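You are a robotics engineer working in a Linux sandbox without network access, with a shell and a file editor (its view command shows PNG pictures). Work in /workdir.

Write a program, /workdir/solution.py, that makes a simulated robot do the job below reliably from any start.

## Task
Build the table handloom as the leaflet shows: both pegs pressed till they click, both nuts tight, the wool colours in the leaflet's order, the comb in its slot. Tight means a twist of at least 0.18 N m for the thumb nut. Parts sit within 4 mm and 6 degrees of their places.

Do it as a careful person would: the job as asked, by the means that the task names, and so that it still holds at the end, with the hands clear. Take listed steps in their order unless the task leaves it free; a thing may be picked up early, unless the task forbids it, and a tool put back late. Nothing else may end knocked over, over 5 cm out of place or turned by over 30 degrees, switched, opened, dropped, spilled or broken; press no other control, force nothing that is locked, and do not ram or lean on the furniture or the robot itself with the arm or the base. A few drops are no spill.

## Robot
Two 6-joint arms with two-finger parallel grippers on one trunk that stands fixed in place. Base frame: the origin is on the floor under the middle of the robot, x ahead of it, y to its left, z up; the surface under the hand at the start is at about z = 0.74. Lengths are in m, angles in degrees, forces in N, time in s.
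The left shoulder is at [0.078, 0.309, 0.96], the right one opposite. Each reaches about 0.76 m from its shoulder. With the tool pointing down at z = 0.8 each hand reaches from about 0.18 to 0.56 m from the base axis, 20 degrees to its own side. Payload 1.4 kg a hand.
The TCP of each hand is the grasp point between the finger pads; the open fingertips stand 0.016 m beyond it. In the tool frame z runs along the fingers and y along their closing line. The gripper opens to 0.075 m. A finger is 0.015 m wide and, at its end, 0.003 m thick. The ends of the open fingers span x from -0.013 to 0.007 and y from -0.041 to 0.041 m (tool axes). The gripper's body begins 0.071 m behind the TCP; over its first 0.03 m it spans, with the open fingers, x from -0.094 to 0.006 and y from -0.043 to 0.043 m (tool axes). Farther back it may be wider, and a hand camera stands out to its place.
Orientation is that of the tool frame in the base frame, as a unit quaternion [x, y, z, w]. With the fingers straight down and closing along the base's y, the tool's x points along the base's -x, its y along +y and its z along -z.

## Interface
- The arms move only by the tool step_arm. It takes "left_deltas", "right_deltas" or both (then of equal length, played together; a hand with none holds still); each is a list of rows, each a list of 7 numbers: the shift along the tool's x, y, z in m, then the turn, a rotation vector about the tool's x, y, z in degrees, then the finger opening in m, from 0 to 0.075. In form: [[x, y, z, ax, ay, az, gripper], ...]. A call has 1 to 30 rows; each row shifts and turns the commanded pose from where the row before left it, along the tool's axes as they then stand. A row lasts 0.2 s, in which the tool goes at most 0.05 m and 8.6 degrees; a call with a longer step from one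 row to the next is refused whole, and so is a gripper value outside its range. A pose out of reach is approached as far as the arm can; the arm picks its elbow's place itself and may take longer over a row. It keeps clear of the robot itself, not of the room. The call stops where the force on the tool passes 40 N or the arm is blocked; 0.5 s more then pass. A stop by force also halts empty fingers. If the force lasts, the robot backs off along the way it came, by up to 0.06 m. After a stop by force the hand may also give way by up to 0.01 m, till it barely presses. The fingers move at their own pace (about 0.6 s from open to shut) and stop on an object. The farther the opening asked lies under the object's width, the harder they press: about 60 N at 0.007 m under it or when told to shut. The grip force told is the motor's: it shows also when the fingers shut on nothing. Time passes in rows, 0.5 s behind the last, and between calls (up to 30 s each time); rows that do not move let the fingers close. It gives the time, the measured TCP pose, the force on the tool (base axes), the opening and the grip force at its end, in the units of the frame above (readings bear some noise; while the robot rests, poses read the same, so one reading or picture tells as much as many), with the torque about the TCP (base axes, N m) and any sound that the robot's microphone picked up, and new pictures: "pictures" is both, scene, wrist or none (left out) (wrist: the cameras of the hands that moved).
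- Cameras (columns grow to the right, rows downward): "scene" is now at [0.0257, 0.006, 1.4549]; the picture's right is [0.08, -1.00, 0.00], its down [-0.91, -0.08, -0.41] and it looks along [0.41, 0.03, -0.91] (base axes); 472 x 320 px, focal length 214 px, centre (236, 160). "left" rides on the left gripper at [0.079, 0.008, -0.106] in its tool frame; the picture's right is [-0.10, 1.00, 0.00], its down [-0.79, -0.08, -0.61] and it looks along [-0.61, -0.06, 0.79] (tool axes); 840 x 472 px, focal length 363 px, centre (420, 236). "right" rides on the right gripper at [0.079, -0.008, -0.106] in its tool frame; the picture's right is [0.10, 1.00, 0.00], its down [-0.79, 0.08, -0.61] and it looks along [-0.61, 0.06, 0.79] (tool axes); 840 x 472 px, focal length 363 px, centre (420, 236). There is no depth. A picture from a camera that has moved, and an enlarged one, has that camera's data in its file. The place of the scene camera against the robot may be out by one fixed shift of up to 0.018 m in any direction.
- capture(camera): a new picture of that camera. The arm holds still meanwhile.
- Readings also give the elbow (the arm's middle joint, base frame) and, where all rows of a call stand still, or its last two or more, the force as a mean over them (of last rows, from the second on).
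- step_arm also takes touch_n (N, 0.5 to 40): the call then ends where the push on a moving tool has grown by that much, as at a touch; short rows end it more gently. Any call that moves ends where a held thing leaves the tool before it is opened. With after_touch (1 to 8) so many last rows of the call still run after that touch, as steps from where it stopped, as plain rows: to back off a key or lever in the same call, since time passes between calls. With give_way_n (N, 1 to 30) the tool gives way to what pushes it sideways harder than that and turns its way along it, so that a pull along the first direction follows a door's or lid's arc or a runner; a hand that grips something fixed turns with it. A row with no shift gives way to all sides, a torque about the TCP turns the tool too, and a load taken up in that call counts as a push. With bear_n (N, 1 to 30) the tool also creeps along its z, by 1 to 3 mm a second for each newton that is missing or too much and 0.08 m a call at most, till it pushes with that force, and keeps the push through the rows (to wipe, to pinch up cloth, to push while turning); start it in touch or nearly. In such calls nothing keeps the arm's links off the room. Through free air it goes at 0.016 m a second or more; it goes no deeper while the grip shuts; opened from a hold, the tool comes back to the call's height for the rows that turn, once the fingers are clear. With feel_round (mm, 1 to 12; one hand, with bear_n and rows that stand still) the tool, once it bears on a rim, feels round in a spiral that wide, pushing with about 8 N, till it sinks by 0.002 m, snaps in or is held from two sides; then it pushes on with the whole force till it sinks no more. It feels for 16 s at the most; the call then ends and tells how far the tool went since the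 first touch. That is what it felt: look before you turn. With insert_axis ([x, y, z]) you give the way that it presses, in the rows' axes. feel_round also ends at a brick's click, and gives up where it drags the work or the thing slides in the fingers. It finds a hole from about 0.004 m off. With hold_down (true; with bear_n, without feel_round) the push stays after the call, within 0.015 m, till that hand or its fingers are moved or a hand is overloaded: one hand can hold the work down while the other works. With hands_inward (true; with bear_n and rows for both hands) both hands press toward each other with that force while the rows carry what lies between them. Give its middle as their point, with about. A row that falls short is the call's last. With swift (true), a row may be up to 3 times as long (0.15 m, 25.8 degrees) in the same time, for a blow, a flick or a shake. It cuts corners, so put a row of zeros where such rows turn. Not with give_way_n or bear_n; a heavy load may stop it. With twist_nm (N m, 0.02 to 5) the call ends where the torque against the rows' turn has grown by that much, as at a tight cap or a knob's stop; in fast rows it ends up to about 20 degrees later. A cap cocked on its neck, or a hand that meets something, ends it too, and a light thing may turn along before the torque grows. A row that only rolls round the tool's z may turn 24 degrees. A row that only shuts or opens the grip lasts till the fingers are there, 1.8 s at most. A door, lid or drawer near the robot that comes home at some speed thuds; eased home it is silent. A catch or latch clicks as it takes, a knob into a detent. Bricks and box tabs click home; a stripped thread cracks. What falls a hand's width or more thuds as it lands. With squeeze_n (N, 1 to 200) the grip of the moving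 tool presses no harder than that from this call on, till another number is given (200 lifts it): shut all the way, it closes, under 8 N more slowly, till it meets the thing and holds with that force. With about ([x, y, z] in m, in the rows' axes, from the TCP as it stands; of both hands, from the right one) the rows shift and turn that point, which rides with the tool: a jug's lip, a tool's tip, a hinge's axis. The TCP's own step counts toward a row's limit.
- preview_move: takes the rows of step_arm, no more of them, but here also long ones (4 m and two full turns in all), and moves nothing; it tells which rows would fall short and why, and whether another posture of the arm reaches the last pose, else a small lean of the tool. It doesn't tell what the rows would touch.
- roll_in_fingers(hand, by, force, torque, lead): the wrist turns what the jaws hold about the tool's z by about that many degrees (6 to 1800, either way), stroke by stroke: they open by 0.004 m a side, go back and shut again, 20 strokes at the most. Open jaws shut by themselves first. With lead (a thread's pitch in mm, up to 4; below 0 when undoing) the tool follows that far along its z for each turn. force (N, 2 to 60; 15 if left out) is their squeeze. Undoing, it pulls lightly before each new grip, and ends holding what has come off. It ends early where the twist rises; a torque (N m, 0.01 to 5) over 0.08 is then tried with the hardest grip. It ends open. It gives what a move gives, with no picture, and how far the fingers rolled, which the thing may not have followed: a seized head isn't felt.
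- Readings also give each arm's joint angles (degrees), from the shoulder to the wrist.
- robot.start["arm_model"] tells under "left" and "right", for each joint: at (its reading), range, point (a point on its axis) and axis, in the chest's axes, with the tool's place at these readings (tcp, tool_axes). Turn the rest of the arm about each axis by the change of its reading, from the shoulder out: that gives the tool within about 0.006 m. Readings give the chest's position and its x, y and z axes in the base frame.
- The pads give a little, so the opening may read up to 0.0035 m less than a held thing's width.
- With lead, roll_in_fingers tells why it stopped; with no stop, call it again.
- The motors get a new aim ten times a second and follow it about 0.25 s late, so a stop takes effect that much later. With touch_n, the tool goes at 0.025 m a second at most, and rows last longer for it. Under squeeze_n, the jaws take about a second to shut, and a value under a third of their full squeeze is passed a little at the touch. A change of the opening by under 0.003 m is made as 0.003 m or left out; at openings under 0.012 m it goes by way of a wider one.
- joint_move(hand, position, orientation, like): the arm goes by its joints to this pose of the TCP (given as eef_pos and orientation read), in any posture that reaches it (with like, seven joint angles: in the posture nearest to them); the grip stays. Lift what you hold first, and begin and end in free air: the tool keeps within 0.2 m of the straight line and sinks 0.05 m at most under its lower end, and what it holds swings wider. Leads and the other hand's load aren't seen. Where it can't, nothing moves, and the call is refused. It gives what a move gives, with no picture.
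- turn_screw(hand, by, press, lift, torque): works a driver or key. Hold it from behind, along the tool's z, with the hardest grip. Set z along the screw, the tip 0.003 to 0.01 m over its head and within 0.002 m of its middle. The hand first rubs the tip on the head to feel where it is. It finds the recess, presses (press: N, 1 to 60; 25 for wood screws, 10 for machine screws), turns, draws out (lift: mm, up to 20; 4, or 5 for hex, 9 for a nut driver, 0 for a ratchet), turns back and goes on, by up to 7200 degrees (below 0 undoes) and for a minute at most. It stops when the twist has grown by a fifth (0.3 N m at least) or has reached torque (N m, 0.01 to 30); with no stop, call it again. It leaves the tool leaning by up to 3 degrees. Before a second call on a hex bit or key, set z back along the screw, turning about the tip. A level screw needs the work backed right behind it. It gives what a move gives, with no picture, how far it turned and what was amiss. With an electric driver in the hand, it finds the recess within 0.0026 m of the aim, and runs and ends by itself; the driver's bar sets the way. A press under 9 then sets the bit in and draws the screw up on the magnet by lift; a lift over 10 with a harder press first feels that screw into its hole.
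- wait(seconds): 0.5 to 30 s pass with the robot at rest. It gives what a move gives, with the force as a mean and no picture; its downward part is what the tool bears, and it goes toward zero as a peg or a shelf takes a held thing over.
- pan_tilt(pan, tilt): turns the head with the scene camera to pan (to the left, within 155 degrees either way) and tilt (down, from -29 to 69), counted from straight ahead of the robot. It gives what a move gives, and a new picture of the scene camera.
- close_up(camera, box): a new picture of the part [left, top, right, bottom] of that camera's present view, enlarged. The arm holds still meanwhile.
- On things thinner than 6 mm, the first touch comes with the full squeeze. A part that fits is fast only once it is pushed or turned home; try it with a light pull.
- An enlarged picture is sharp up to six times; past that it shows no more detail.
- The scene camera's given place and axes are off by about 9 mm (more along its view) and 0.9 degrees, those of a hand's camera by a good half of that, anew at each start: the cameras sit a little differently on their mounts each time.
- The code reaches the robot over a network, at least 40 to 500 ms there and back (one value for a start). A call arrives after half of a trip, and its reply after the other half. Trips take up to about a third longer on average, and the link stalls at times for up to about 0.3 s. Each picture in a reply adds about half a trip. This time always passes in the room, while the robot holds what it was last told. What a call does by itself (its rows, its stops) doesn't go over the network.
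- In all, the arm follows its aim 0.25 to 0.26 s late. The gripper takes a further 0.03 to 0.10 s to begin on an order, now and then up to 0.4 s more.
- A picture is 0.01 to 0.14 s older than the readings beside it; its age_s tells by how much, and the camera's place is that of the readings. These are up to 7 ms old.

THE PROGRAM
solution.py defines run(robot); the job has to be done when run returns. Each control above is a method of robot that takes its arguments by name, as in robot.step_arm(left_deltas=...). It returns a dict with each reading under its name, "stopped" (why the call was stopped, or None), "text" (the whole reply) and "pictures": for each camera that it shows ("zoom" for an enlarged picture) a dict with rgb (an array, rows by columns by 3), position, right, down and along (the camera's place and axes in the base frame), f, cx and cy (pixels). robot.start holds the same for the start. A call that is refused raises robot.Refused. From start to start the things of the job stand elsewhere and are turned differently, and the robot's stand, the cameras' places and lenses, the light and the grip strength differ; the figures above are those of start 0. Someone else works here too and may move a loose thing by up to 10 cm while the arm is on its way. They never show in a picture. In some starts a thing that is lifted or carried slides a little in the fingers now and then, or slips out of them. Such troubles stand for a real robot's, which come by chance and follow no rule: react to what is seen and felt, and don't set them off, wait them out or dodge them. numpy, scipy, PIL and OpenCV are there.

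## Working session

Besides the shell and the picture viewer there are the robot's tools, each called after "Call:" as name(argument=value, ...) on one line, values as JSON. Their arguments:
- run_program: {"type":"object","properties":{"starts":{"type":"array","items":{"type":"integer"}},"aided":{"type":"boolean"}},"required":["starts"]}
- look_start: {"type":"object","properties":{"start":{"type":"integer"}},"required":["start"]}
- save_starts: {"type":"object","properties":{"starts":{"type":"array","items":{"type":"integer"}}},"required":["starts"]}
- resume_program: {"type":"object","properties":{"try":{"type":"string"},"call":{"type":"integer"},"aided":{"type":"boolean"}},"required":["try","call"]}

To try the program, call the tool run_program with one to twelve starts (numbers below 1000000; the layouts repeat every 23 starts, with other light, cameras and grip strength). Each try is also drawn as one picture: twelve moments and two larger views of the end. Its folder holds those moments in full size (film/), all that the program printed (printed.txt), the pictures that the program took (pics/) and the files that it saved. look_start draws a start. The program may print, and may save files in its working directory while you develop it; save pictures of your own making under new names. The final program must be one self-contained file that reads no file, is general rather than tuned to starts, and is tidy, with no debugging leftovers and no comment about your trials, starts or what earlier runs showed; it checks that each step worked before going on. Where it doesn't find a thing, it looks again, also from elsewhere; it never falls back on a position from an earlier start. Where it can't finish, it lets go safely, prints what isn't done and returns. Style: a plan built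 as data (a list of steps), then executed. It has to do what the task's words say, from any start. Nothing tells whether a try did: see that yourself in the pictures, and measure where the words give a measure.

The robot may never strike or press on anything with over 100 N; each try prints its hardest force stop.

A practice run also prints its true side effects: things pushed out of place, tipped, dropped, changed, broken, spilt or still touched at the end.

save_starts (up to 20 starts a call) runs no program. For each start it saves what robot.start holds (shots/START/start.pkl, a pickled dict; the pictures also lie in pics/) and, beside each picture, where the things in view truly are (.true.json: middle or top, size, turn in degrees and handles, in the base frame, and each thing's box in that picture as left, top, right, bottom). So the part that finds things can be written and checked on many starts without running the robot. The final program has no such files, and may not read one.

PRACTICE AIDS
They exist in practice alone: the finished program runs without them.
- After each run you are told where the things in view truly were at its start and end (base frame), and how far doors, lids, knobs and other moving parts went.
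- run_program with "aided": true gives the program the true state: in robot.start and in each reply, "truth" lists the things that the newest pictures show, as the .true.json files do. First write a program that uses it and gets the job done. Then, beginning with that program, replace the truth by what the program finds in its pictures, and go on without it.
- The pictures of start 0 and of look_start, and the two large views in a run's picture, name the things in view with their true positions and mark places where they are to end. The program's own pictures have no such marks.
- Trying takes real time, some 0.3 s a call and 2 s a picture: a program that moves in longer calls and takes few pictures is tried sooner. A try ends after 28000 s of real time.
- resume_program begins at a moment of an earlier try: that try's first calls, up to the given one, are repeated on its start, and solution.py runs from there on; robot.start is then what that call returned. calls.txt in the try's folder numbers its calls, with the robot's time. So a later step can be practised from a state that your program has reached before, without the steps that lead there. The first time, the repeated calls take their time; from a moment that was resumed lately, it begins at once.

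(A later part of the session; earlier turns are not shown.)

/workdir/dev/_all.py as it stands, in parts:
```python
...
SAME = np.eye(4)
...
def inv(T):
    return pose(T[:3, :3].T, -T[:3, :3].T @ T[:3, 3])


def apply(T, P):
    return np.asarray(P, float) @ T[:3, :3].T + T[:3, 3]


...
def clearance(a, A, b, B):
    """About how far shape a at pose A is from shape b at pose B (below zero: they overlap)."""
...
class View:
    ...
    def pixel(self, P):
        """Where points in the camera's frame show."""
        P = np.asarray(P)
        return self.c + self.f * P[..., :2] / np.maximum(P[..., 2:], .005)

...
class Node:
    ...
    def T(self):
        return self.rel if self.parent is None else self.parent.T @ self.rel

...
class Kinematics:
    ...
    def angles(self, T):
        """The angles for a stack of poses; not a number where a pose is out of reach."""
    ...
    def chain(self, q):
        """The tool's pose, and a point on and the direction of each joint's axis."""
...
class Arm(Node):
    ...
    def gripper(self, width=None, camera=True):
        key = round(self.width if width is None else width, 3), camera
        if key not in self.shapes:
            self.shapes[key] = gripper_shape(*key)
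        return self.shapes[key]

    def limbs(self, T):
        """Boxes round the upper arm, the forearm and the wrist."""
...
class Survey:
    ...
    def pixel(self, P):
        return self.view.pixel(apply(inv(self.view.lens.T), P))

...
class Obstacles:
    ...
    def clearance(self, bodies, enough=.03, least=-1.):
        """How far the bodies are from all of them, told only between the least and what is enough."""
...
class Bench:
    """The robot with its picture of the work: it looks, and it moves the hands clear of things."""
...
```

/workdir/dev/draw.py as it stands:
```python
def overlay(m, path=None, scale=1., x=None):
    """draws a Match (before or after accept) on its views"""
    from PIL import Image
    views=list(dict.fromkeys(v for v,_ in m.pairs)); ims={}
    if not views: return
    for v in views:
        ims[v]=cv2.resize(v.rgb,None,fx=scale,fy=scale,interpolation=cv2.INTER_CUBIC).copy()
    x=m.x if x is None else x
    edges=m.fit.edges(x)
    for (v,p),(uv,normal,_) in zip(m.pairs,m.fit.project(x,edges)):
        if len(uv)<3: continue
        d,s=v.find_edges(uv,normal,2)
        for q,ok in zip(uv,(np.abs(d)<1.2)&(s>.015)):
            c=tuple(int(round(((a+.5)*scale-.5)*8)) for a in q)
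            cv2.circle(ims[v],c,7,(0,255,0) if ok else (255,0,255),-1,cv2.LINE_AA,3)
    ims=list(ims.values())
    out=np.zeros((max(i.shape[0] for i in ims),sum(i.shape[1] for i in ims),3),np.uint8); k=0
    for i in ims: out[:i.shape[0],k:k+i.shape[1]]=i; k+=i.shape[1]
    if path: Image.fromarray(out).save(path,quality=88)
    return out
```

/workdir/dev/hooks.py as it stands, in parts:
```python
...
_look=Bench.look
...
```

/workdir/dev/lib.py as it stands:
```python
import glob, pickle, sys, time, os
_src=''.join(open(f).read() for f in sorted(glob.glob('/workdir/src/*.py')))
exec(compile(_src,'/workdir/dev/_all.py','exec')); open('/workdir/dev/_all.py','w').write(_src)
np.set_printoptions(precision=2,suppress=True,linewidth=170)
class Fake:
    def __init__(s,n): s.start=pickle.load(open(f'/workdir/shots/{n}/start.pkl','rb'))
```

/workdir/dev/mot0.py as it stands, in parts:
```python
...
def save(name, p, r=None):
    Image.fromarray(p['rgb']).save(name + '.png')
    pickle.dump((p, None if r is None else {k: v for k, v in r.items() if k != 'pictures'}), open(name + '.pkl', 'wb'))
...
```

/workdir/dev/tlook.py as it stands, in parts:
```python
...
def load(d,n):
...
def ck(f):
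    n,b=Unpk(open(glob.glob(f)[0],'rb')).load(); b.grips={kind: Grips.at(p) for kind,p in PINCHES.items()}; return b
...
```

Call:
run_program(starts=[3,4,6,8,9,10,11,29], aided=true)

```text
start 3: the program ran to its end; ended at 781 s after 347 calls; force stops 0; side effects: none; picture: runs/031_start3/film.png
truly, at the start (base frame, m): loom base middle [0.61, 0.033, 0.767], turned -93.0 degrees; warp beam middle [0.507, -0.206, 0.757], turned 2.0 degrees; red heddle rod middle [0.509, -0.252, 0.754], turned 2.0 degrees; warp beam middle [0.511, -0.299, 0.757], turned 2.0 degrees; loom upright middle [0.576, 0.426, 0.754], turned -88.0 degrees; loom upright middle [0.574, 0.338, 0.754], turned -88.0 degrees; bobbin rail middle [0.535, 0.243, 0.766], turned -2.0 degrees; red wool bobbin middle [0.618, -0.348, 0.764], turned -88.0 degrees; blue wool bobbin middle [0.458, -0.355, 0.764], turned -88.0 degrees; cream wool bobbin middle [0.54, -0.412, 0.764], turned -88.0 degrees; green wool bobbin middle [0.62, -0.408, 0.764], turned -88.0 degrees; yellow wool bobbin middle [0.46, -0.415, 0.764], turned -88.0 degrees; black wool bobbin middle [0.538, -0.351, 0.764], turned -88.0 degrees; small beating comb middle [0.407, 0.337, 0.755], turned 178.0 degrees; warping peg middle [0.378, -0.358, 0.77], turned -88.0 degrees; thumb nut middle [0.396, 0.44, 0.755], turned -92.0 degrees
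truly, at the end (base frame, m): loom base middle [0.399, -0.005, 0.767], turned -90.0 degrees; warp beam middle [0.507, -0.206, 0.757], turned 2.0 degrees; red heddle rod middle [0.509, -0.252, 0.754], turned 2.0 degrees; warp beam middle [0.511, -0.299, 0.757], turned 2.0 degrees; loom upright middle [0.421, -0.115, 0.843], turned -90.0 degrees; loom upright middle [0.419, 0.106, 0.843], turned -90.0 degrees; bobbin rail middle [0.535, 0.243, 0.766], turned -2.0 degrees; red wool bobbin middle [0.618, -0.348, 0.764], turned -88.0 degrees; blue wool bobbin middle [0.458, -0.355, 0.764], turned -88.0 degrees; cream wool bobbin middle [0.54, -0.412, 0.764], turned -88.0 degrees; green wool bobbin middle [0.62, -0.408, 0.764], turned -88.0 degrees; yellow wool bobbin middle [0.46, -0.415, 0.764], turned -88.0 degrees; black wool bobbin middle [0.538, -0.351, 0.764], turned -88.0 degrees; small beating comb middle [0.407, 0.337, 0.755], turned 178.0 degrees; warping peg middle [0.378, -0.36, 0.77], turned -87.0 degrees; thumb nut middle [0.396, 0.44, 0.755], turned -92.0 degrees
Stopped at 5 ('press_peg', 1) the left arm was stopped: out of reach, approached as far as the arm can: row 9 (row 9: the arm would meet the robot's body; short by 0.004 m and 1.0 degrees)
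calls 347 real 1967 troubles ['148 the upright is not where it was', "270 the left arm was stopped: out of reach, approached as far as the arm can: row 20 (row 20: the arm would meet the robot's body; short by 0.005 m and 1.0 degrees)", "279 the left arm was stopped: out of reach, approached as far as the arm can: row 18 (row 18: the arm would meet the robot's body; short by 0.003 m and 1.0 degrees)", "288 the left arm was stopped: out of reach, approached as far as the arm can: row 19 (row 19: the arm would meet the robot's body; short by 0.005 m and 1.0 degrees)", "297 the left arm was stopped: out of reach, approached as far as the arm can: row 10 (row 10: the arm would meet the robot's body; short by 0.007 m and 2.0 degrees)", "306 the left arm was stopped: out of reach, approached as far as the arm can: row 9 (row 9: the arm would meet the robot's body; short by 0.003 m and 1.0 degrees)", "315 the left arm was stopped: out of reach, approached as far as the arm can: row 10 (row 10: the arm would meet the robot's body; short by 0.007 m and 2.0 degrees)", "324 the left arm was stopped: out of reach, approached as far as the arm can: row 10 (row 10: the arm would meet the robot's body; short by 0.006 m and 2.0 degrees)"]

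start 4: the simulator could not run this start; take another

start 6: the program ran to its end; ended at 2902 s after 1821 calls; force stops 0; side effects: none; picture: runs/031_start6/film.png
truly, at the start (base frame, m): loom base middle [0.592, 0.119, 0.767], turned -83.0 degrees; warp beam middle [0.471, -0.103, 0.757], turned 2.0 degrees; red heddle rod middle [0.473, -0.15, 0.754], turned 2.0 degrees; warp beam middle [0.474, -0.196, 0.757], turned 2.0 degrees; loom upright middle [0.535, 0.531, 0.754], turned -94.0 degrees; loom upright middle [0.522, 0.444, 0.754], turned -94.0 degrees; bobbin rail middle [0.472, 0.354, 0.766], turned -8.0 degrees; red wool bobbin middle [0.581, -0.247, 0.764], turned -88.0 degrees; blue wool bobbin middle [0.421, -0.252, 0.764], turned -88.0 degrees; cream wool bobbin middle [0.503, -0.31, 0.764], turned -88.0 degrees; green wool bobbin middle [0.583, -0.307, 0.764], turned -88.0 degrees; yellow wool bobbin middle [0.423, -0.312, 0.764], turned -88.0 degrees; black wool bobbin middle [0.501, -0.249, 0.764], turned -88.0 degrees; small beating comb middle [0.357, 0.462, 0.755], turned 172.0 degrees; warping peg middle [0.341, -0.254, 0.77], turned -88.0 degrees; thumb nut middle [0.357, 0.566, 0.755], turned -98.0 degrees
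truly, at the end (base frame, m): loom base middle [0.379, 0.081, 0.767], turned -92.0 degrees; warp beam middle [0.386, 0.081, 0.801], turned 88.0 degrees; red heddle rod middle [0.387, 0.079, 0.845], turned 88.0 degrees; warp beam middle [0.387, 0.081, 0.889], turned 88.0 degrees; loom upright middle [0.397, -0.03, 0.843], turned -92.0 degrees; loom upright middle [0.404, 0.19, 0.843], turned -92.0 degrees; bobbin rail middle [0.414, 0.079, 0.932], turned -92.0 degrees; red wool bobbin middle [0.416, 0.146, 0.944], turned -89.0 degrees; blue wool bobbin middle [0.415, 0.119, 0.944], turned -6.0 degrees; cream wool bobbin middle [0.414, 0.092, 0.944], turned -32.0 degrees; green wool bobbin middle [0.413, 0.066, 0.944], turned 23.0 degrees; yellow wool bobbin middle [0.413, 0.038, 0.944], turned 46.0 degrees; black wool bobbin middle [0.412, 0.011, 0.944], turned -26.0 degrees; small beating comb middle [0.317, 0.082, 0.789], turned -92.0 degrees; warping peg middle [0.322, 0.167, 0.8], turned -89.0 degrees; thumb nut middle [0.417, 0.189, 0.935], turned 167.0 degrees
calls 1821 real 4323 troubles ["218 the left arm was stopped: out of reach, approached as far as the arm can: row 12 (row 12: the arm would meet the robot's body; short by 0.005 m and 2.0 degrees)", "227 the left arm was stopped: out of reach, approached as far as the arm can: row 24 (row 24: the arm would meet the robot's body; short by 0.007 m and 1.0 degrees)", '587 the nut is not where it was', '1582 the comb does not go in']

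start 8: the program ran to its end; ended at 1161 s after 527 calls; force stops 0; side effects: none; picture: runs/031_start8/film.png
truly, at the start (base frame, m): loom base middle [0.563, 0.118, 0.767], turned -74.0 degrees; warp beam middle [0.481, -0.114, 0.757], turned 11.0 degrees; red heddle rod middle [0.49, -0.16, 0.754], turned 11.0 degrees; warp beam middle [0.499, -0.206, 0.757], turned 11.0 degrees; loom upright middle [0.528, 0.532, 0.754], turned -82.0 degrees; loom upright middle [0.534, 0.443, 0.754], turned -82.0 degrees; bobbin rail middle [0.506, 0.345, 0.766], turned 4.0 degrees; red wool bobbin middle [0.612, -0.239, 0.764], turned -79.0 degrees; blue wool bobbin middle [0.455, -0.269, 0.764], turned -79.0 degrees; cream wool bobbin middle [0.545, -0.313, 0.764], turned -79.0 degrees; green wool bobbin middle [0.623, -0.298, 0.764], turned -79.0 degrees; yellow wool bobbin middle [0.466, -0.328, 0.764], turned -79.0 degrees; black wool bobbin middle [0.533, -0.254, 0.764], turned -79.0 degrees; small beating comb middle [0.369, 0.425, 0.755], turned -176.0 degrees; warping peg middle [0.376, -0.284, 0.77], turned -79.0 degrees; thumb nut middle [0.347, 0.527, 0.755], turned -86.0 degrees
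truly, at the end (base frame, m): loom base middle [0.359, 0.067, 0.767], turned -89.0 degrees; warp beam middle [0.48, -0.124, 0.758], turned 0.0 degrees; red heddle rod middle [0.49, -0.161, 0.754], turned 11.0 degrees; warp beam middle [0.499, -0.206, 0.757], turned 11.0 degrees; loom upright middle [0.382, -0.043, 0.843], turned -89.0 degrees; loom upright middle [0.38, 0.177, 0.843], turned -89.0 degrees; bobbin rail middle [0.483, 0.365, 0.766], turned 4.0 degrees; red wool bobbin middle [0.612, -0.239, 0.764], turned -79.0 degrees; blue wool bobbin middle [0.455, -0.269, 0.764], turned -79.0 degrees; cream wool bobbin middle [0.545, -0.313, 0.764], turned -79.0 degrees; green wool bobbin middle [0.623, -0.298, 0.764], turned -79.0 degrees; yellow wool bobbin middle [0.466, -0.328, 0.764], turned -79.0 degrees; black wool bobbin middle [0.533, -0.254, 0.764], turned -79.0 degrees; small beating comb middle [0.369, 0.425, 0.755], turned -176.0 degrees; warping peg middle [0.298, 0.152, 0.801], turned 85.0 degrees; thumb nut middle [0.347, 0.527, 0.755], turned -86.0 degrees
Stopped at 7 ('hang_rod', 'beam', 0) the left arm was stopped: out of reach, approached as far as the arm can: row 3 (row 3: the arm would meet the robot's body; short by 0.009 m and 1.0 degrees)
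calls 527 real 2270 troubles ['59 the rail is not where it was', '87 the upright is not where it was', "259 the left arm was stopped: out of reach, approached as far as the arm can: row 10 (row 10: the arm would meet the robot's body; short by 0.005 m and 1.0 degrees)", "268 the left arm was stopped: out of reach, approached as far as the arm can: row 18 (row 18: the arm would meet the robot's body; short by 0.005 m and 1.0 degrees)", "275 the left arm was stopped: out of reach, approached as far as the arm can: row 2 (row 2: the arm would meet the robot's body; short by 0.004 m and 0.0 degrees)", "284 the left arm was stopped: out of reach, approached as far as the arm can: row 17 (row 17: the arm would meet the robot's body; short by 0.004 m and 1.0 degrees)", "365 the left arm was stopped: out of reach, approached as far as the arm can: row 21 (row 21: the arm would meet the robot's body; short by 0.003 m and 2.0 degrees)", "373 the left arm was stopped: out of reach, approached as far as the arm can: row 1 (row 1: the arm would meet the robot's body; short by 0.001 m and 3.0 degrees)", "447 the left arm was stopped: out of reach, approached as far as the arm can: row 23 (row 23: the arm would meet the robot's body; short by 0.004 m and 1.0 degrees)", "456 the left arm was stopped: out of reach, approached as far as the arm can: row 26 (row 26: the arm would meet the robot's body; short by 0.005 m and 1.0 degrees)", "466 the left arm was stopped: out of reach, approached as far as the arm can: row 1 (row 1: the arm would meet the robot's body; short by 0.009 m and 1.0 degrees)", "473 the left arm was stopped: out of reach, approached as far as the arm can: row 1 (row 1: the arm would meet the robot's body; short by 0.003 m and 1.0 degrees)", "483 the left arm was stopped: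 out of reach, approached as far as the arm can: row 15 (row 15: the arm would meet the robot's body; short by 0.003 m and 1.0 degrees)", "492 the left arm was stopped: out of reach, approached as far as the arm can: row 21 (row 21: the arm would meet the robot's body; short by 0.003 m and 1.0 degrees)", "502 the left arm was stopped: out of reach, approached as far as the arm can: row 24 (row 24: the arm would meet the robot's body; short by 0.003 m and 1.0 degrees)"]

start 9: the program ran to its end; ended at 2531 s after 1429 calls; force stops 0; side effects: none; picture: runs/031_start9/film.png
truly, at the start (base frame, m): loom base middle [0.542, 0.082, 0.767], turned -87.0 degrees; warp beam middle [0.49, -0.174, 0.757], turned 0.0 degrees; red heddle rod middle [0.49, -0.22, 0.754], turned 0.0 degrees; warp beam middle [0.491, -0.267, 0.757], turned 0.0 degrees; loom upright middle [0.521, 0.462, 0.754], turned -86.0 degrees; loom upright middle [0.521, 0.374, 0.754], turned -86.0 degrees; bobbin rail middle [0.485, 0.277, 0.766], turned 0.0 degrees; red wool bobbin middle [0.596, -0.32, 0.764], turned -90.0 degrees; blue wool bobbin middle [0.436, -0.321, 0.764], turned -90.0 degrees; cream wool bobbin middle [0.516, -0.381, 0.764], turned -90.0 degrees; yellow wool bobbin middle [0.436, -0.381, 0.764], turned -90.0 degrees; black wool bobbin middle [0.516, -0.321, 0.764], turned -90.0 degrees; small beating comb middle [0.355, 0.368, 0.755], turned 180.0 degrees; warping peg middle [0.356, -0.321, 0.77], turned -90.0 degrees; thumb nut middle [0.34, 0.471, 0.755], turned -90.0 degrees; warping peg middle [0.356, -0.382, 0.77], turned -90.0 degrees
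truly, at the end (base frame, m): loom base middle [0.372, 0.012, 0.767], turned -92.0 degrees; warp beam middle [0.379, 0.012, 0.801], turned 88.0 degrees; red heddle rod middle [0.38, 0.012, 0.845], turned 88.0 degrees; warp beam middle [0.379, 0.014, 0.889], turned 88.0 degrees; loom upright middle [0.39, -0.098, 0.843], turned -92.0 degrees; loom upright middle [0.396, 0.122, 0.843], turned -93.0 degrees; bobbin rail middle [0.407, 0.01, 0.932], turned -92.0 degrees; red wool bobbin middle [0.409, 0.078, 0.944], turned -25.0 degrees; blue wool bobbin middle [0.408, 0.05, 0.944], turned 44.0 degrees; cream wool bobbin middle [0.407, 0.024, 0.944], turned 17.0 degrees; green wool bobbin middle [0.407, -0.004, 0.944], turned 19.0 degrees; yellow wool bobbin middle [0.405, -0.03, 0.944], turned -26.0 degrees; black wool bobbin middle [0.404, -0.057, 0.944], turned -26.0 degrees; small beating comb middle [0.31, 0.014, 0.789], turned -92.0 degrees; warping peg middle [0.314, 0.099, 0.801], turned -15.0 degrees; thumb nut middle [0.41, 0.121, 0.935], turned 144.0 degrees
calls 1429 real 3517 troubles ['1254 the fingers do not go round the black bobbin']

start 10: the program ran to its end; ended at 776 s after 325 calls; force stops 0; side effects: none; picture: runs/031_start10/film.png
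truly, at the start (base frame, m): loom base middle [0.558, 0.05, 0.767], turned -74.0 degrees; warp beam middle [0.487, -0.175, 0.757], turned 4.0 degrees; red heddle rod middle [0.49, -0.221, 0.754], turned 4.0 degrees; warp beam middle [0.493, -0.268, 0.757], turned 4.0 degrees; loom upright middle [0.522, 0.456, 0.754], turned -83.0 degrees; loom upright middle [0.527, 0.368, 0.754], turned -83.0 degrees; bobbin rail middle [0.496, 0.27, 0.766], turned 3.0 degrees; red wool bobbin middle [0.602, -0.314, 0.764], turned -86.0 degrees; blue wool bobbin middle [0.442, -0.325, 0.764], turned -86.0 degrees; cream wool bobbin middle [0.526, -0.38, 0.764], turned -86.0 degrees; yellow wool bobbin middle [0.446, -0.385, 0.764], turned -86.0 degrees; black wool bobbin middle [0.522, -0.32, 0.764], turned -86.0 degrees; small beating comb middle [0.361, 0.353, 0.755], turned -177.0 degrees; warping peg middle [0.362, -0.33, 0.77], turned -86.0 degrees; thumb nut middle [0.34, 0.455, 0.755], turned -87.0 degrees; warping peg middle [0.366, -0.391, 0.77], turned -86.0 degrees
truly, at the end (base frame, m): loom base middle [0.367, 0.008, 0.767], turned -90.0 degrees; warp beam middle [0.487, -0.175, 0.757], turned 4.0 degrees; red heddle rod middle [0.49, -0.221, 0.754], turned 4.0 degrees; warp beam middle [0.493, -0.268, 0.757], turned 4.0 degrees; loom upright middle [0.389, -0.102, 0.843], turned -90.0 degrees; loom upright middle [0.388, 0.118, 0.843], turned -90.0 degrees; bobbin rail middle [0.496, 0.27, 0.766], turned 3.0 degrees; red wool bobbin middle [0.602, -0.314, 0.764], turned -86.0 degrees; blue wool bobbin middle [0.442, -0.325, 0.764], turned -86.0 degrees; cream wool bobbin middle [0.526, -0.38, 0.764], turned -86.0 degrees; green wool bobbin middle [0.606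, -0.375, 0.764], turned -86.0 degrees; yellow wool bobbin middle [0.446, -0.385, 0.764], turned -86.0 degrees; black wool bobbin middle [0.522, -0.32, 0.764], turned -86.0 degrees; small beating comb middle [0.361, 0.353, 0.755], turned -177.0 degrees; warping peg middle [0.363, -0.331, 0.77], turned -85.0 degrees; thumb nut middle [0.34, 0.455, 0.755], turned -87.0 degrees
Stopped at 5 ('press_peg', 1) the left arm was stopped: out of reach, approached as far as the arm can: row 1 (row 1: the arm would meet the robot's body; short by 0.003 m and 1.0 degrees)
calls 325 real 1940 troubles ["250 the left arm was stopped: out of reach, approached as far as the arm can: row 17 (row 17: the arm would meet the robot's body; short by 0.004 m and 0.0 degrees)", "259 the left arm was stopped: out of reach, approached as far as the arm can: row 17 (row 17: the arm would meet the robot's body; short by 0.003 m and 1.0 degrees)", "269 the left arm was stopped: out of reach, approached as far as the arm can: row 9 (row 9: the arm would meet the robot's body; short by 0.003 m and 1.0 degrees)", "279 the left arm was stopped: out of reach, approached as far as the arm can: row 13 (row 13: the arm would meet the robot's body; short by 0.003 m and 0.0 degrees)", "288 the left arm was stopped: out of reach, approached as far as the arm can: row 19 (row 19: the arm would meet the robot's body; short by 0.005 m and 1.0 degrees)", "298 the left arm was stopped: out of reach, approached as far as the arm can: row 25 (row 25: the arm would meet the robot's body; short by 0.003 m and 2.0 degrees)", "305 the left arm was stopped: out of reach, approached as far as the arm can: row 3 (row 3: the arm would meet the robot's body; short by 0.004 m and 1.0 degrees)"]

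start 11: the program ran to its end; ended at 2349 s after 1370 calls; force stops 0; side effects: none; picture: runs/031_start11/film.png
truly, at the start (base frame, m): loom base middle [0.637, 0.07, 0.767], turned -75.0 degrees; warp beam middle [0.503, -0.149, 0.757], turned 3.0 degrees; red heddle rod middle [0.506, -0.196, 0.754], turned 3.0 degrees; warp beam middle [0.509, -0.242, 0.757], turned 3.0 degrees; loom upright middle [0.595, 0.473, 0.754], turned -86.0 degrees; loom upright middle [0.595, 0.384, 0.754], turned -86.0 degrees; bobbin rail middle [0.559, 0.288, 0.766], turned 0.0 degrees; red wool bobbin middle [0.617, -0.29, 0.764], turned -87.0 degrees; blue wool bobbin middle [0.457, -0.299, 0.764], turned -87.0 degrees; cream wool bobbin middle [0.541, -0.355, 0.764], turned -87.0 degrees; green wool bobbin middle [0.621, -0.35, 0.764], turned -87.0 degrees; yellow wool bobbin middle [0.461, -0.359, 0.764], turned -87.0 degrees; black wool bobbin middle [0.537, -0.294, 0.764], turned -87.0 degrees; small beating comb middle [0.429, 0.379, 0.755], turned 180.0 degrees; warping peg middle [0.377, -0.304, 0.77], turned -87.0 degrees; thumb nut middle [0.414, 0.482, 0.755], turned -90.0 degrees
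truly, at the end (base frame, m): loom base middle [0.399, 0.036, 0.767], turned -91.0 degrees; warp beam middle [0.407, 0.036, 0.801], turned 90.0 degrees; red heddle rod middle [0.407, 0.038, 0.845], turned 90.0 degrees; warp beam middle [0.408, 0.038, 0.889], turned 89.0 degrees; loom upright middle [0.42, -0.074, 0.843], turned -91.0 degrees; loom upright middle [0.422, 0.146, 0.843], turned -91.0 degrees; bobbin rail middle [0.435, 0.036, 0.932], turned -90.0 degrees; red wool bobbin middle [0.434, 0.103, 0.944], turned -21.0 degrees; blue wool bobbin middle [0.435, 0.077, 0.944], turned -40.0 degrees; cream wool bobbin middle [0.434, 0.049, 0.944], turned -40.0 degrees; green wool bobbin middle [0.434, 0.022, 0.944], turned 24.0 degrees; yellow wool bobbin middle [0.434, -0.004, 0.944], turned 48.0 degrees; black wool bobbin middle [0.434, -0.031, 0.944], turned 67.0 degrees; small beating comb middle [0.337, 0.036, 0.789], turned -91.0 degrees; warping peg middle [0.34, 0.122, 0.801], turned 17.0 degrees; thumb nut middle [0.433, -0.074, 0.935], turned -151.0 degrees
calls 1370 real 3396 troubles ["365 the left arm was stopped: out of reach, approached as far as the arm can: row 11 (row 11: the arm would meet the robot's body; short by 0.006 m and 2.0 degrees)"]

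start 29: the program ran to its end; ended at 747 s after 362 calls; force stops 0; side effects: none; picture: runs/031_start29/film.png
truly, at the start (base frame, m): loom base middle [0.592, 0.118, 0.767], turned -83.0 degrees; warp beam middle [0.471, -0.103, 0.757], turned 2.0 degrees; red heddle rod middle [0.473, -0.15, 0.754], turned 2.0 degrees; warp beam middle [0.474, -0.196, 0.757], turned 2.0 degrees; loom upright middle [0.535, 0.531, 0.754], turned -94.0 degrees; loom upright middle [0.522, 0.443, 0.754], turned -94.0 degrees; bobbin rail middle [0.472, 0.354, 0.766], turned -9.0 degrees; red wool bobbin middle [0.581, -0.247, 0.764], turned -88.0 degrees; blue wool bobbin middle [0.421, -0.252, 0.764], turned -88.0 degrees; cream wool bobbin middle [0.503, -0.31, 0.764], turned -88.0 degrees; green wool bobbin middle [0.583, -0.307, 0.764], turned -88.0 degrees; yellow wool bobbin middle [0.423, -0.312, 0.764], turned -88.0 degrees; black wool bobbin middle [0.501, -0.249, 0.764], turned -88.0 degrees; small beating comb middle [0.357, 0.462, 0.755], turned 171.0 degrees; warping peg middle [0.341, -0.255, 0.77], turned -88.0 degrees; thumb nut middle [0.357, 0.566, 0.755], turned -99.0 degrees
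truly, at the end (base frame, m): loom base middle [0.396, 0.082, 0.767], turned -91.0 degrees; warp beam middle [0.471, -0.103, 0.757], turned 2.0 degrees; red heddle rod middle [0.473, -0.15, 0.754], turned 2.0 degrees; warp beam middle [0.474, -0.196, 0.757], turned 2.0 degrees; loom upright middle [0.416, -0.028, 0.843], turned -91.0 degrees; loom upright middle [0.419, 0.192, 0.843], turned -91.0 degrees; bobbin rail middle [0.472, 0.354, 0.766], turned -9.0 degrees; red wool bobbin middle [0.581, -0.247, 0.764], turned -88.0 degrees; blue wool bobbin middle [0.421, -0.252, 0.764], turned -88.0 degrees; cream wool bobbin middle [0.503, -0.31, 0.764], turned -88.0 degrees; green wool bobbin middle [0.583, -0.307, 0.764], turned -88.0 degrees; yellow wool bobbin middle [0.423, -0.312, 0.764], turned -88.0 degrees; black wool bobbin middle [0.501, -0.249, 0.764], turned -88.0 degrees; small beating comb middle [0.357, 0.462, 0.755], turned 171.0 degrees; warping peg middle [0.343, -0.254, 0.77], turned -80.0 degrees; thumb nut middle [0.357, 0.566, 0.755], turned -99.0 degrees
Stopped at 5 ('press_peg', 1) the left arm was stopped: out of reach, approached as far as the arm can: row 4 (row 4: the arm would meet the robot's body; short by 0.005 m and 1.0 degrees)
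calls 362 real 1946 troubles ["247 the left arm was stopped: out of reach, approached as far as the arm can: row 15 (row 15: the arm would meet the robot's body; short by 0.004 m and 1.0 degrees)", "279 the left arm was stopped: out of reach, approached as far as the arm can: row 18 (row 18: the arm would meet the robot's body; short by 0.005 m and 1.0 degrees)", "308 the left arm was stopped: out of reach, approached as far as the arm can: row 1 (row 1: the arm would meet the robot's body; short by 0.006 m and 1.0 degrees)", "317 the left arm was stopped: out of reach, approached as far as the arm can: row 25 (row 25: the arm would meet the robot's body; short by 0.003 m and 1.0 degrees)", "326 the left arm was stopped: out of reach, approached as far as the arm can: row 6 (row 6: the arm would meet the robot's body; short by 0.006 m and 1.0 degrees)", "335 the left arm was stopped: out of reach, approached as far as the arm can: row 11 (row 11: the arm would meet the robot's body; short by 0.006 m and 0.0 degrees)", "342 the left arm was stopped: out of reach, approached as far as the arm can: row 1 (row 1: the arm would meet the robot's body; short by 0.006 m and 1.0 degrees)"]
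```

```bash
cd /workdir; W=170 ./lg 031_start10 236 262 | cut -c1-200; grep -hE "TROUBLE.*robot's body" runs/031_start*/log.txt | sed -E 's/.*degrees\)"\) //; s/:[0-9]+//g' | sort | uniq -c; ls dev/p*.py; grep -l guard.pkl dev/*.py runs/030_start0/*.py 2>/dev/null
```

```text
[236] look 236 ['right', 'scene'] OK | r:peg=130/0.92 s:peg=58/0.93
[238] look 238 ['right'] OK | r:peg=133/0.89
[242]    pinch right peg tilt 0 width 20.1 of 22.0
[244] look 244 ['right'] OK | r:peg=81/0.83
[248]    route left 1s 85
[250]   call 250 step_arm {} | left hand out of reach, approached as far as the arm can: row 17 (row 17: the arm would meet the robot's body; short by 0.004 m and 0.0 deg
[250] !!! TROUBLE Trouble("the left arm was stopped: out of reach, approached as far as the arm can: row 17 (row 17: the arm would meet the robot's body; short by 0.004 m
[255] look 255 ['right', 'scene'] OK | r:base=117/0.97 r:peg=81/0.93
[257] recovered; unknown: []
[257]    route left 1s 84
[259]   call 259 step_arm {} | left hand out of reach, approached as far as the arm can: row 17 (row 17: the arm would meet the robot's body; short by 0.003 m and 1.0 deg
[259] !!! TROUBLE Trouble("the left arm was stopped: out of reach, approached as far as the arm can: row 17 (row 17: the arm would meet the robot's body; short by 0.003 m
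      8 check <- watch <- placing <- __enter__ <- hang_rod
     29 check <- watch <- placing <- __enter__ <- press_peg
dev/p1.py
dev/p2.py
dev/p3.py
dev/p4.py
dev/p5.py
dev/p6.py
dev/p7.py
dev/p8.py
dev/p9.py
dev/guard.py
dev/p9.py
runs/030_start0/solution.py
```

```bash
cd /workdir && cat dev/p9.py; cat > dev/t.py <<'E'
exec(open('/workdir/dev/tlook.py').read().split("if __name__")[0]); exec(open('/workdir/dev/tlook.py').read().split("def ck(f):")[1].join(["def ck(f):",""]))
for d,n in (('031_start10',255),('031_start10',264),('031_start3',275),('031_start8',452),('031_start29',252)):
    fs=sorted(glob.glob(f'runs/{d}/ck_*_look.pkl')); f=min(fs,key=lambda f:abs(int(f.split('_')[-2])-n))
    b=ck(f); arm=b.arms[0]; T=arm.read; q=arm.kin.angles(T); _,p,ax=arm.kin.chain(q)
    print(f[5:],'tcp',T[:3,3]*1000,'z',T[:3,2]*10,'x',T[:3,0]*10,'q',np.degrees(q),'wrist',p[4]*1000)
    print('    ',[round(1000*clearance(s,U,Bench.TRUNK,SAME)) for s,U in [(arm.gripper(),T)]+arm.limbs(T)])
E
python dev/t.py
```

```text
def run(robot):
    restore(robot); b=Builder(ROBOT,KIT); rng=np.random.default_rng(1); data=[]
    b.furniture.append((Shape().box((.25,.7),(-.7,.7),(.7,.8),False),SAME))
    for arm in b.arms: b.travel(arm,arm.home)
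    for k in range(8):
        one,two=b.arms if k%2==0 else b.arms[::-1]
        b.travel(two,two.home)
        while True:
            T=hand_pose(-one.sign*rng.uniform(-20,130),rng.uniform(-10,75),(rng.uniform(.28,.42),one.sign*rng.uniform(-.05,.15),rng.uniform(.88,1.)))
            if one.strain(T[None])[0]<1.5 and b.room(one,T,b.obstacles(one))>.02: break
        b.travel(one,T); b.travel(two,hand_pose(-two.sign*40,20,(.33,two.sign*.33,1.0)))
        ob=Obstacles(b.bodies(one,one.T)+one.limbs(one.T)[:1])
        for j in range(45):
            while True:
                G=hand_pose(-two.sign*rng.uniform(-40,140),rng.uniform(-30,85),(rng.uniform(.25,.48),rng.uniform(-.2,.2),rng.uniform(.82,1.1)))
                if np.isfinite(two.strain(G[None])[0]) and -.04<ob.clearance(b.bodies(two,G))<0: break
            q0,q1=two.kin.angles(np.array([two.read,G])); path=[two.kin.chain(q0+(q1-q0)*s)[0] for s in np.r_[np.linspace(0,.5,6)[1:],np.linspace(.5,1,26)[1:]]]
            rows=[];P=two.aim
            for U in path:
                D=inv(P)@U; rows.append([float(v) for v in (*D[:3,3],*np.degrees(rotvec(D[:3,:3])),.05)]); P=U
            try: r=robot.preview_move(**{two.side+'_deltas':rows})
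            except robot.Refused as e: log('refused',e); continue
            data.append((one.side,one.read,path,r['text']))
            if j<2: log(r['text'][:500],list(r))
    pickle.dump(data,open('guard.pkl','wb'))
031_start10/ck_255_look.pkl tcp [204.2 290.6 995.5] z [ 6.3  0.6 -7.8] x [-7.4  3.5 -5.7] q [-25.4 -54.5 135.6  64.   18.7  -0.1] wrist [ 132.5  265.7 1149.9]
     [30, 29, 30, 30, 30]
031_start10/ck_264_look.pkl tcp [187.5 322.7 979.2] z [ 4.9  2.7 -8.3] x [-8.4  4.1 -3.6] q [-26.1 -48.2 136.8  70.5  27.5  -0.4] wrist [ 143.5  259.1 1132.9]
     [30, 30, 30, 30, 30]
031_start3/ck_275_look.pkl tcp [202.2 257.5 980.3] z [ 5.3  0.2 -8.5] x [-7.4  5.  -4.5] q [-38.1 -45.  134.8  64.7  20.   -3.9] wrist [ 146.6  232.4 1141.1]
     [30, 30, 30, 30, 30]
031_start8/ck_452_look.pkl tcp [187.8 271.1 995. ] z [ 6.1  0.4 -7.9] x [-7.8  1.8 -6. ] q [-35.7 -54.5 134.3  69.   22.9 -19.4] wrist [ 119.9  256.7 1152.4]
     [30, 29, 30, 30, 30]
031_start29/ck_252_look.pkl tcp [223.2 266.  980. ] z [ 5.7  0.6 -8.2] x [-8.2  1.7 -5.5] q [-25.9 -44.8 135.3  59.1  17.5 -12.6] wrist [ 165.2  248.8 1141. ]
     [30, 30, 30, 30, 30]
```

```bash
cd /workdir && W=190 ./lg 031_start9 1243 1256; echo ------; W=190 ./lg 031_start6 583 680 | grep -vE 'offset|checkpoint' | head -24; echo -----; W=170 ./lg 031_start6 1440 1821 | grep -E 'offset|TROUBLE|STEP|confirm' | sed -E 's/ +/ /g; s/offset comb//' | tr '\n' ';' | cut -c1-3800
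```

```text
[1244] look 1244 ['left', 'right', 'scene'] OK | l:yellow=189/0.84 r:base=47/1.00 r:yellow=173/0.92
[1244]    confirm ('bobbin', 4) True [-0.1 -0.5 -0.  -0.  -0.2 -0. ]
[1244] === checkpoint s20 real 3215s cpu 394s
[1244] ##### STEP 20 ('set_bobbin', 'black', 5)
[1249] look 1249 ['right', 'scene'] OK | r:black=186/0.94 s:black=90/0.91
[1251] look 1251 ['right'] OK | r:black=186/0.91
[1254] !!! TROUBLE Trouble('the fingers do not go round the black bobbin') reach:1613 <- take:1627 <- pick:1638 <- fetch:1807 <- placing:1905
------
[584] look 584 ['left'] OK | l:nut=77/0.83
[587]   call 587 step_arm {} | stopped in row 5 (left hand): the held thing left the tool; the commanded pose is now the measured one
[587] !!! TROUBLE Missing('the nut is not where it was') check:1442 <- travel:1436 <- placing:1908 <- __enter__:141 <- set_nut:2070
[598]    examine nut [((425, 547, 745), (0, 0, 1)), ((433, 554, 759), (0, 1, 0)), ((427, 557, 759), (0, 1, 0)), ((428, 551, 763), (0, 0, -1)), ((436, 549, 759), (0, 1, 0))]
[602] look 602 ['left', 'scene'] OK | l:base=151/0.83
[602]    examined nut (array([425.6, 547.5, 755. ]), array([-0., -0., 10.]))
[602] recovered; unknown: []
[606] look 606 ['left', 'scene'] OK | l:base=144/0.83 l:nut=98/0.94 s:nut=85/0.99
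[608] look 608 ['left'] OK | l:base=126/0.83 l:nut=98/0.92
[612]    pinch left nut tilt 29 width 27.6 of 29.2
[614] look 614 ['left'] OK | l:base=146/0.88 l:nut=77/0.81
[620] look 620 ['left', 'right', 'scene'] OK | l:nut=77/0.82 r:beam=41/0.54 r:upright=22/0.64 r:nut=40/0.88
[624] look 624 ['left', 'right', 'scene'] OK | l:nut=76/0.86 r:nut=37/0.89
[627] look 627 ['left', 'right', 'scene'] OK | l:nut=76/0.84 r:upright=22/0.64 r:nut=37/0.89
[632] look 632 ['left', 'right', 'scene'] OK | l:nut=77/0.91 r:nut=42/0.79
[636] look 636 ['left', 'right', 'scene'] OK | l:nut=77/0.86 r:nut=41/0.71
[641] look 641 ['left', 'right', 'scene'] OK | l:nut=76/0.87 r:nut=41/0.59 s:beam=26/0.54
[647] look 647 ['left', 'right', 'scene'] OK | l:nut=96/0.93 r:nut=106/0.80 s:beam=20/0.55 s:nut=18/1.00
[647]    confirm ('nut', -1) True [ 0.1 -0.1  0.3 -0.2  0.1  0.1]
[647] ##### STEP 12 ('tighten_nut', -1)
[653] look 653 ['right', 'scene'] OK | r:base=112/0.99 r:heddle=29/0.66 r:nut=84/0.96 s:nut=57/1.00
[658] look 658 ['right', 'scene'] OK | r:base=114/1.00 r:heddle=31/0.61 r:nut=84/0.92 s:nut=31/1.00
[672] look 672 ['right', 'scene'] OK | r:base=115/1.00 r:heddle=31/0.61 r:nut=84/0.93 s:nut=28/1.00
-----
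[1441]  [ 0.1 0.6 3.7 0.1 -0.1 0.3];[1445]  [-0. 0.7 3.7 0.1 -0.1 0.1];[1449]  [-0.2 0.9 3.8 0.2 0. -0.1];[1453]  [-0.2 0.9 3.8 0.2 -0. -0.2];[1457]  [-0.1 0.8 3.7 0.2 -0.1 -0.4];[1462]  [ 0.3 0.3 8. -0.1 -0.3 0.2];[1466]  [ 0.1 0.4 3.7 -0. -0.1 0.1];[1470]  [ 0.2 0.5 3.7 0.1 -0.2 0.2];[1474]  [ 0.1 0.7 3.8 0.2 -0.1 0.2];[1478]  [ 0.1 0.6 3.7 0.1 -0. 0.2];[1482]  [ 0. 0.7 3.7 0.2 -0.1 0.1];[1486]  [ 0. 0.7 3.6 0.3 -0.1 -0.2];[1490]  [ 0. 0.6 3.6 0.2 -0.1 -0.3];[1494]  [ 0.1 0.7 3.6 0.3 -0.1 0. ];[1498]  [ 0.2 0.5 3.6 0.2 -0.1 0. ];[1503]  [ 0.3 0.5 6.2 0.1 -0.1 0.6];[1507]  [ 0.1 0.3 3.8 -0.2 0.1 0.2];[1511]  [ 0. 0.5 3.7 0.2 0.1 -0.1];[1515]  [ 0.3 0.3 3.8 -0.1 -0. 0.2];[1519]  [ 0.3 0.4 3.6 0.1 -0.2 0. ];[1523]  [ 0.4 0.5 3.6 0.3 -0.3 0.4];[1527]  [ 0.4 0.6 3.6 0.3 -0.2 0.1];[1531]  [ 0.4 0.5 3.6 0.3 -0.3 0. ];[1535]  [ 0.2 0.5 3.7 0.2 -0.1 -0.2];[1539]  [ 0.4 0.3 3.7 0.1 -0.1 0.1];[1544]  [ 0.4 0.1 8. -0. -0.1 -0.1];[1548]  [ 0.4 0.4 3.7 0. -0.1 0. ];[1552]  [ 0.2 0.5 3.7 0. 0.1 -0. ];[1556]  [ 0.2 0.7 3.6 0.4 -0. -0.1];[1560]  [ 0.4 0.6 3.7 0.2 -0.1 0.6];[1564]  [ 0.2 0.6 3.7 0.2 -0.1 0.2];[1568]  [ 0.2 0.7 3.6 0.2 -0.2 -0.1];[1572]  [ 0.1 0.5 3.7 0.2 -0.1 0.2];[1576]  [-0. 0.7 3.7 0.1 -0.1 0.1];[1580]  [-0. 0.9 3.6 0.3 -0.1 0. ];[1582] !!! TROUBLE Trouble('the comb does not go in') insert:1872 <- slot_comb:2085 <- carry_out:2223;[1594]  [-0.1 -0.9 47.6 -0.7 -0.4 -0.3];[1598]  [-0.5 -1.1 38.5 -0.6 -0.1 -0.4];[1601]  [-0.4 -1.1 38.5 -0.5 -0.1 -0.4];[1606]  [ 0.5 -0.6 32.7 0.2 0.1 -0.1];[1610]  [ 1.8 1. 27.1 0.3 -0.2 -0.2];[1614]  [-0.3 -0.9 24.5 0.5 0.1 0. ];[1617]  [-0.4 -0.8 24.5 0.6 0.1 0.1];[1622]  [ 0.7 0.3 11.3 0.5 0.2 0.4];[1625]  [ 0.5 0.5 11. 0.5 0.3 0.5];[1634]  [-0.5 0.4 5.3 0.4 0.3 0.1];[1638]  [ 0.2 0.3 4.1 0.4 -0. -0.2];[1642]  [ 0.3 0.3 4.2 0.2 -0.3 -0.2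];[1646]  [ 0.2 0.2 4.3 0.1 -0.2 -0.3];[1650]  [ 0.5 0.4 4.3 0.3 -0.5 0.4];[1654]  [0. 0.5 4.4 0. 0. 0. ];[1658]  [ 0.2 0.6 4.4 0. -0.2 0.1];[1662]  [ 0.2 0.7 4.4 0.1 -0.2 0.1];[1666]  [ 0.2 0.6 4.4 -0.2 -0.2 0.4];[1670]  [-0.1 0.8 4.4 -0.1 -0.1 -0.4];[1675]  [ 0.1 -0. 8.6 -1. -0.4 -0.6];[1682]  [-1.2 0.4 8.2 0.2 -0.1 0.7];[1690]  [ 0.7 0.1 6.9 0.2 -0. -0.2];[1694]  [ 1.2 0.1 4.1 0.1 -0.5 0. ];[1698]  [ 1. 0.4 4.2 0.3 -0.3 0. ];[1702]  [ 0.8 0.5 4.3 0.1 -0.1 -0. ];[1706]  [ 0.8 0.4 4.3 0. -0.2 0. ];[1710]  [ 0.8 0.5 4.3 0. -0.4 -0.2];[1714]  [ 0.7 0.4 4.2 -0.1 -0.4 -0.3];[1718]  [ 0.6 0.7 4.2 0.2 -0.4 -0.4];[1722]  [ 0.5 0.8 4.2 0.3 -0.2 0.1];[1726]  [ 0.4 1.1 4.3 0.7 -0.1 0.3];[1731]  [-1.1 0.3 7. -0.3 0.1 -0. ];[1738]  [ 0.3 0.2 9.1 -0. -0.1 0. ];[1747]  [-0. 0.2 5.3 -0.6 0.3 0.3];[1751]  [ 0.3 0.5 4. 0.8 -0.1 -0.1];[1755]  [ 0.4 0.5 4.2 0.7 -0.1 -0.1];[1759]  [ 0.5 0.5 4.3 0.3 -0.1 -0. ];[1763]  [ 0.6 0.3 4.4 -0.1 -0.2 -0.2];[1767]  [ 0.6 0.3 4.4 -0.1 -0.2 -0.3];[1771]  [0.4 0.5 4.3 0.2 0. 0. ];[1775]  [ 0.7 0.6 4.3 0.5 -0.5 0.2];[1779]  [ 0.7 0.4 4.5 -0.1 -0.4 0.3];[1783]  [ 0.3 0.6 4.5 0.1 -0.2 -0.2];[1787]  [ 0.1 0.5 4.4 0. 0. -0.1];[1792]  [-0.7 0.3 7.3 -0.2 -0.1 0.1];[1796]  [-0.9 0.7 3.8 0.6 -0.1 0.1];[1800]  [-0.7 0.7 1.5 -0. 0.5 0.1];[1805]  [-0.6 0.6 1.3 0.3 0.2 -0.1];[1809]  [-0.6 0.6 1.2 0.4 0.1 -0.1];[1815] confirm ('comb', 0) True [-0.2 -0.1 -0.3 0.3 0.4 -0.3];[1815] ##### STEP 22 ('inspect',);
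```

```bash
cd /workdir && for r in 027_start0 028_start2 028_start5 028_start7 031_start9 031_start11; do echo -n "$r: "; grep -E 'offset comb|confirm \(.comb' runs/$r/log.txt | python3 -c "
import sys,re
o=[]
for l in sys.stdin:
    v=[float(x) for x in re.findall(r'-?\d+\.\d*',l.split('[')[-1])]
    if v[2]<9: o.append('%.1f,%.1f@%.1f'%tuple(v[:3]))
print(' '.join(o[-22:]))"; done; ls runs/031_start6 | grep -E 'o14[0-4]'; python - <<'E'
from PIL import Image
a=Image.open('/workdir/runs/031_start6/o1441.jpg'); print(a.size)
E
```

```text
027_start0: 1.8,-0.7@-1.8 0.7,-0.4@2.4
028_start2: -1.1,0.8@0.6 0.1,0.7@0.2
028_start5: -1.4,-0.1@3.7 -1.6,0.0@3.9 -1.5,0.1@4.0 0.6,1.0@3.7 0.4,0.9@4.0 0.7,0.6@4.0 -0.6,-0.5@0.7 -0.7,-0.5@-0.0
028_start7: -1.6,1.1@4.3 -1.7,1.2@4.2 -1.8,1.3@4.2 -1.4,0.4@0.4 -0.8,-0.4@-0.2
031_start9: 0.9,0.3@3.4 0.7,-1.2@7.9 -1.4,0.5@8.5 -1.3,1.2@3.5 -0.5,-0.1@0.8 -0.5,0.4@0.7 -0.0,0.0@0.2
031_start11: -1.2,0.3@7.7 0.8,0.6@7.0 -1.1,0.1@6.4 -0.8,0.5@4.4 -1.1,0.6@4.5 -0.4,0.6@1.6 -0.6,0.5@1.5 -0.6,0.5@1.3 -0.2,-0.3@-0.0
o1402.jpg
o1405.jpg
o1409.jpg
o1415.jpg
o142.jpg
o1421.jpg
o1425.jpg
o1429.jpg
o1433.jpg
o1437.jpg
o1441.jpg
o1445.jpg
o1449.jpg
(2152, 472)
```

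```bash
cd /workdir && cat > dev/t.py <<'E'
exec(open('/workdir/dev/tlook.py').read().split("if __name__")[0])
from PIL import Image
b,views=load('runs/031_start6',1441); comb=[p for p in b.parts if p.kind=='comb'][0]
out=[]
for v in views:
    u=v.pixel(apply(inv(v.lens.T),apply(comb.T,(0,0,.03)))); d=apply(inv(v.lens.T),comb.middle)[2]; r=int(.036*v.f/d)
    im=Image.fromarray(v.rgb).crop((int(u[0])-r,int(u[1])-r,int(u[0])+r,int(u[1])+r)).resize((560,560),Image.BICUBIC)
    out.append((np.array(im)/255.)**.6*255)
Image.fromarray(np.hstack(out).astype('uint8')).save('v/a.jpg')
E
python dev/t.py
```

```text
(no output)
```

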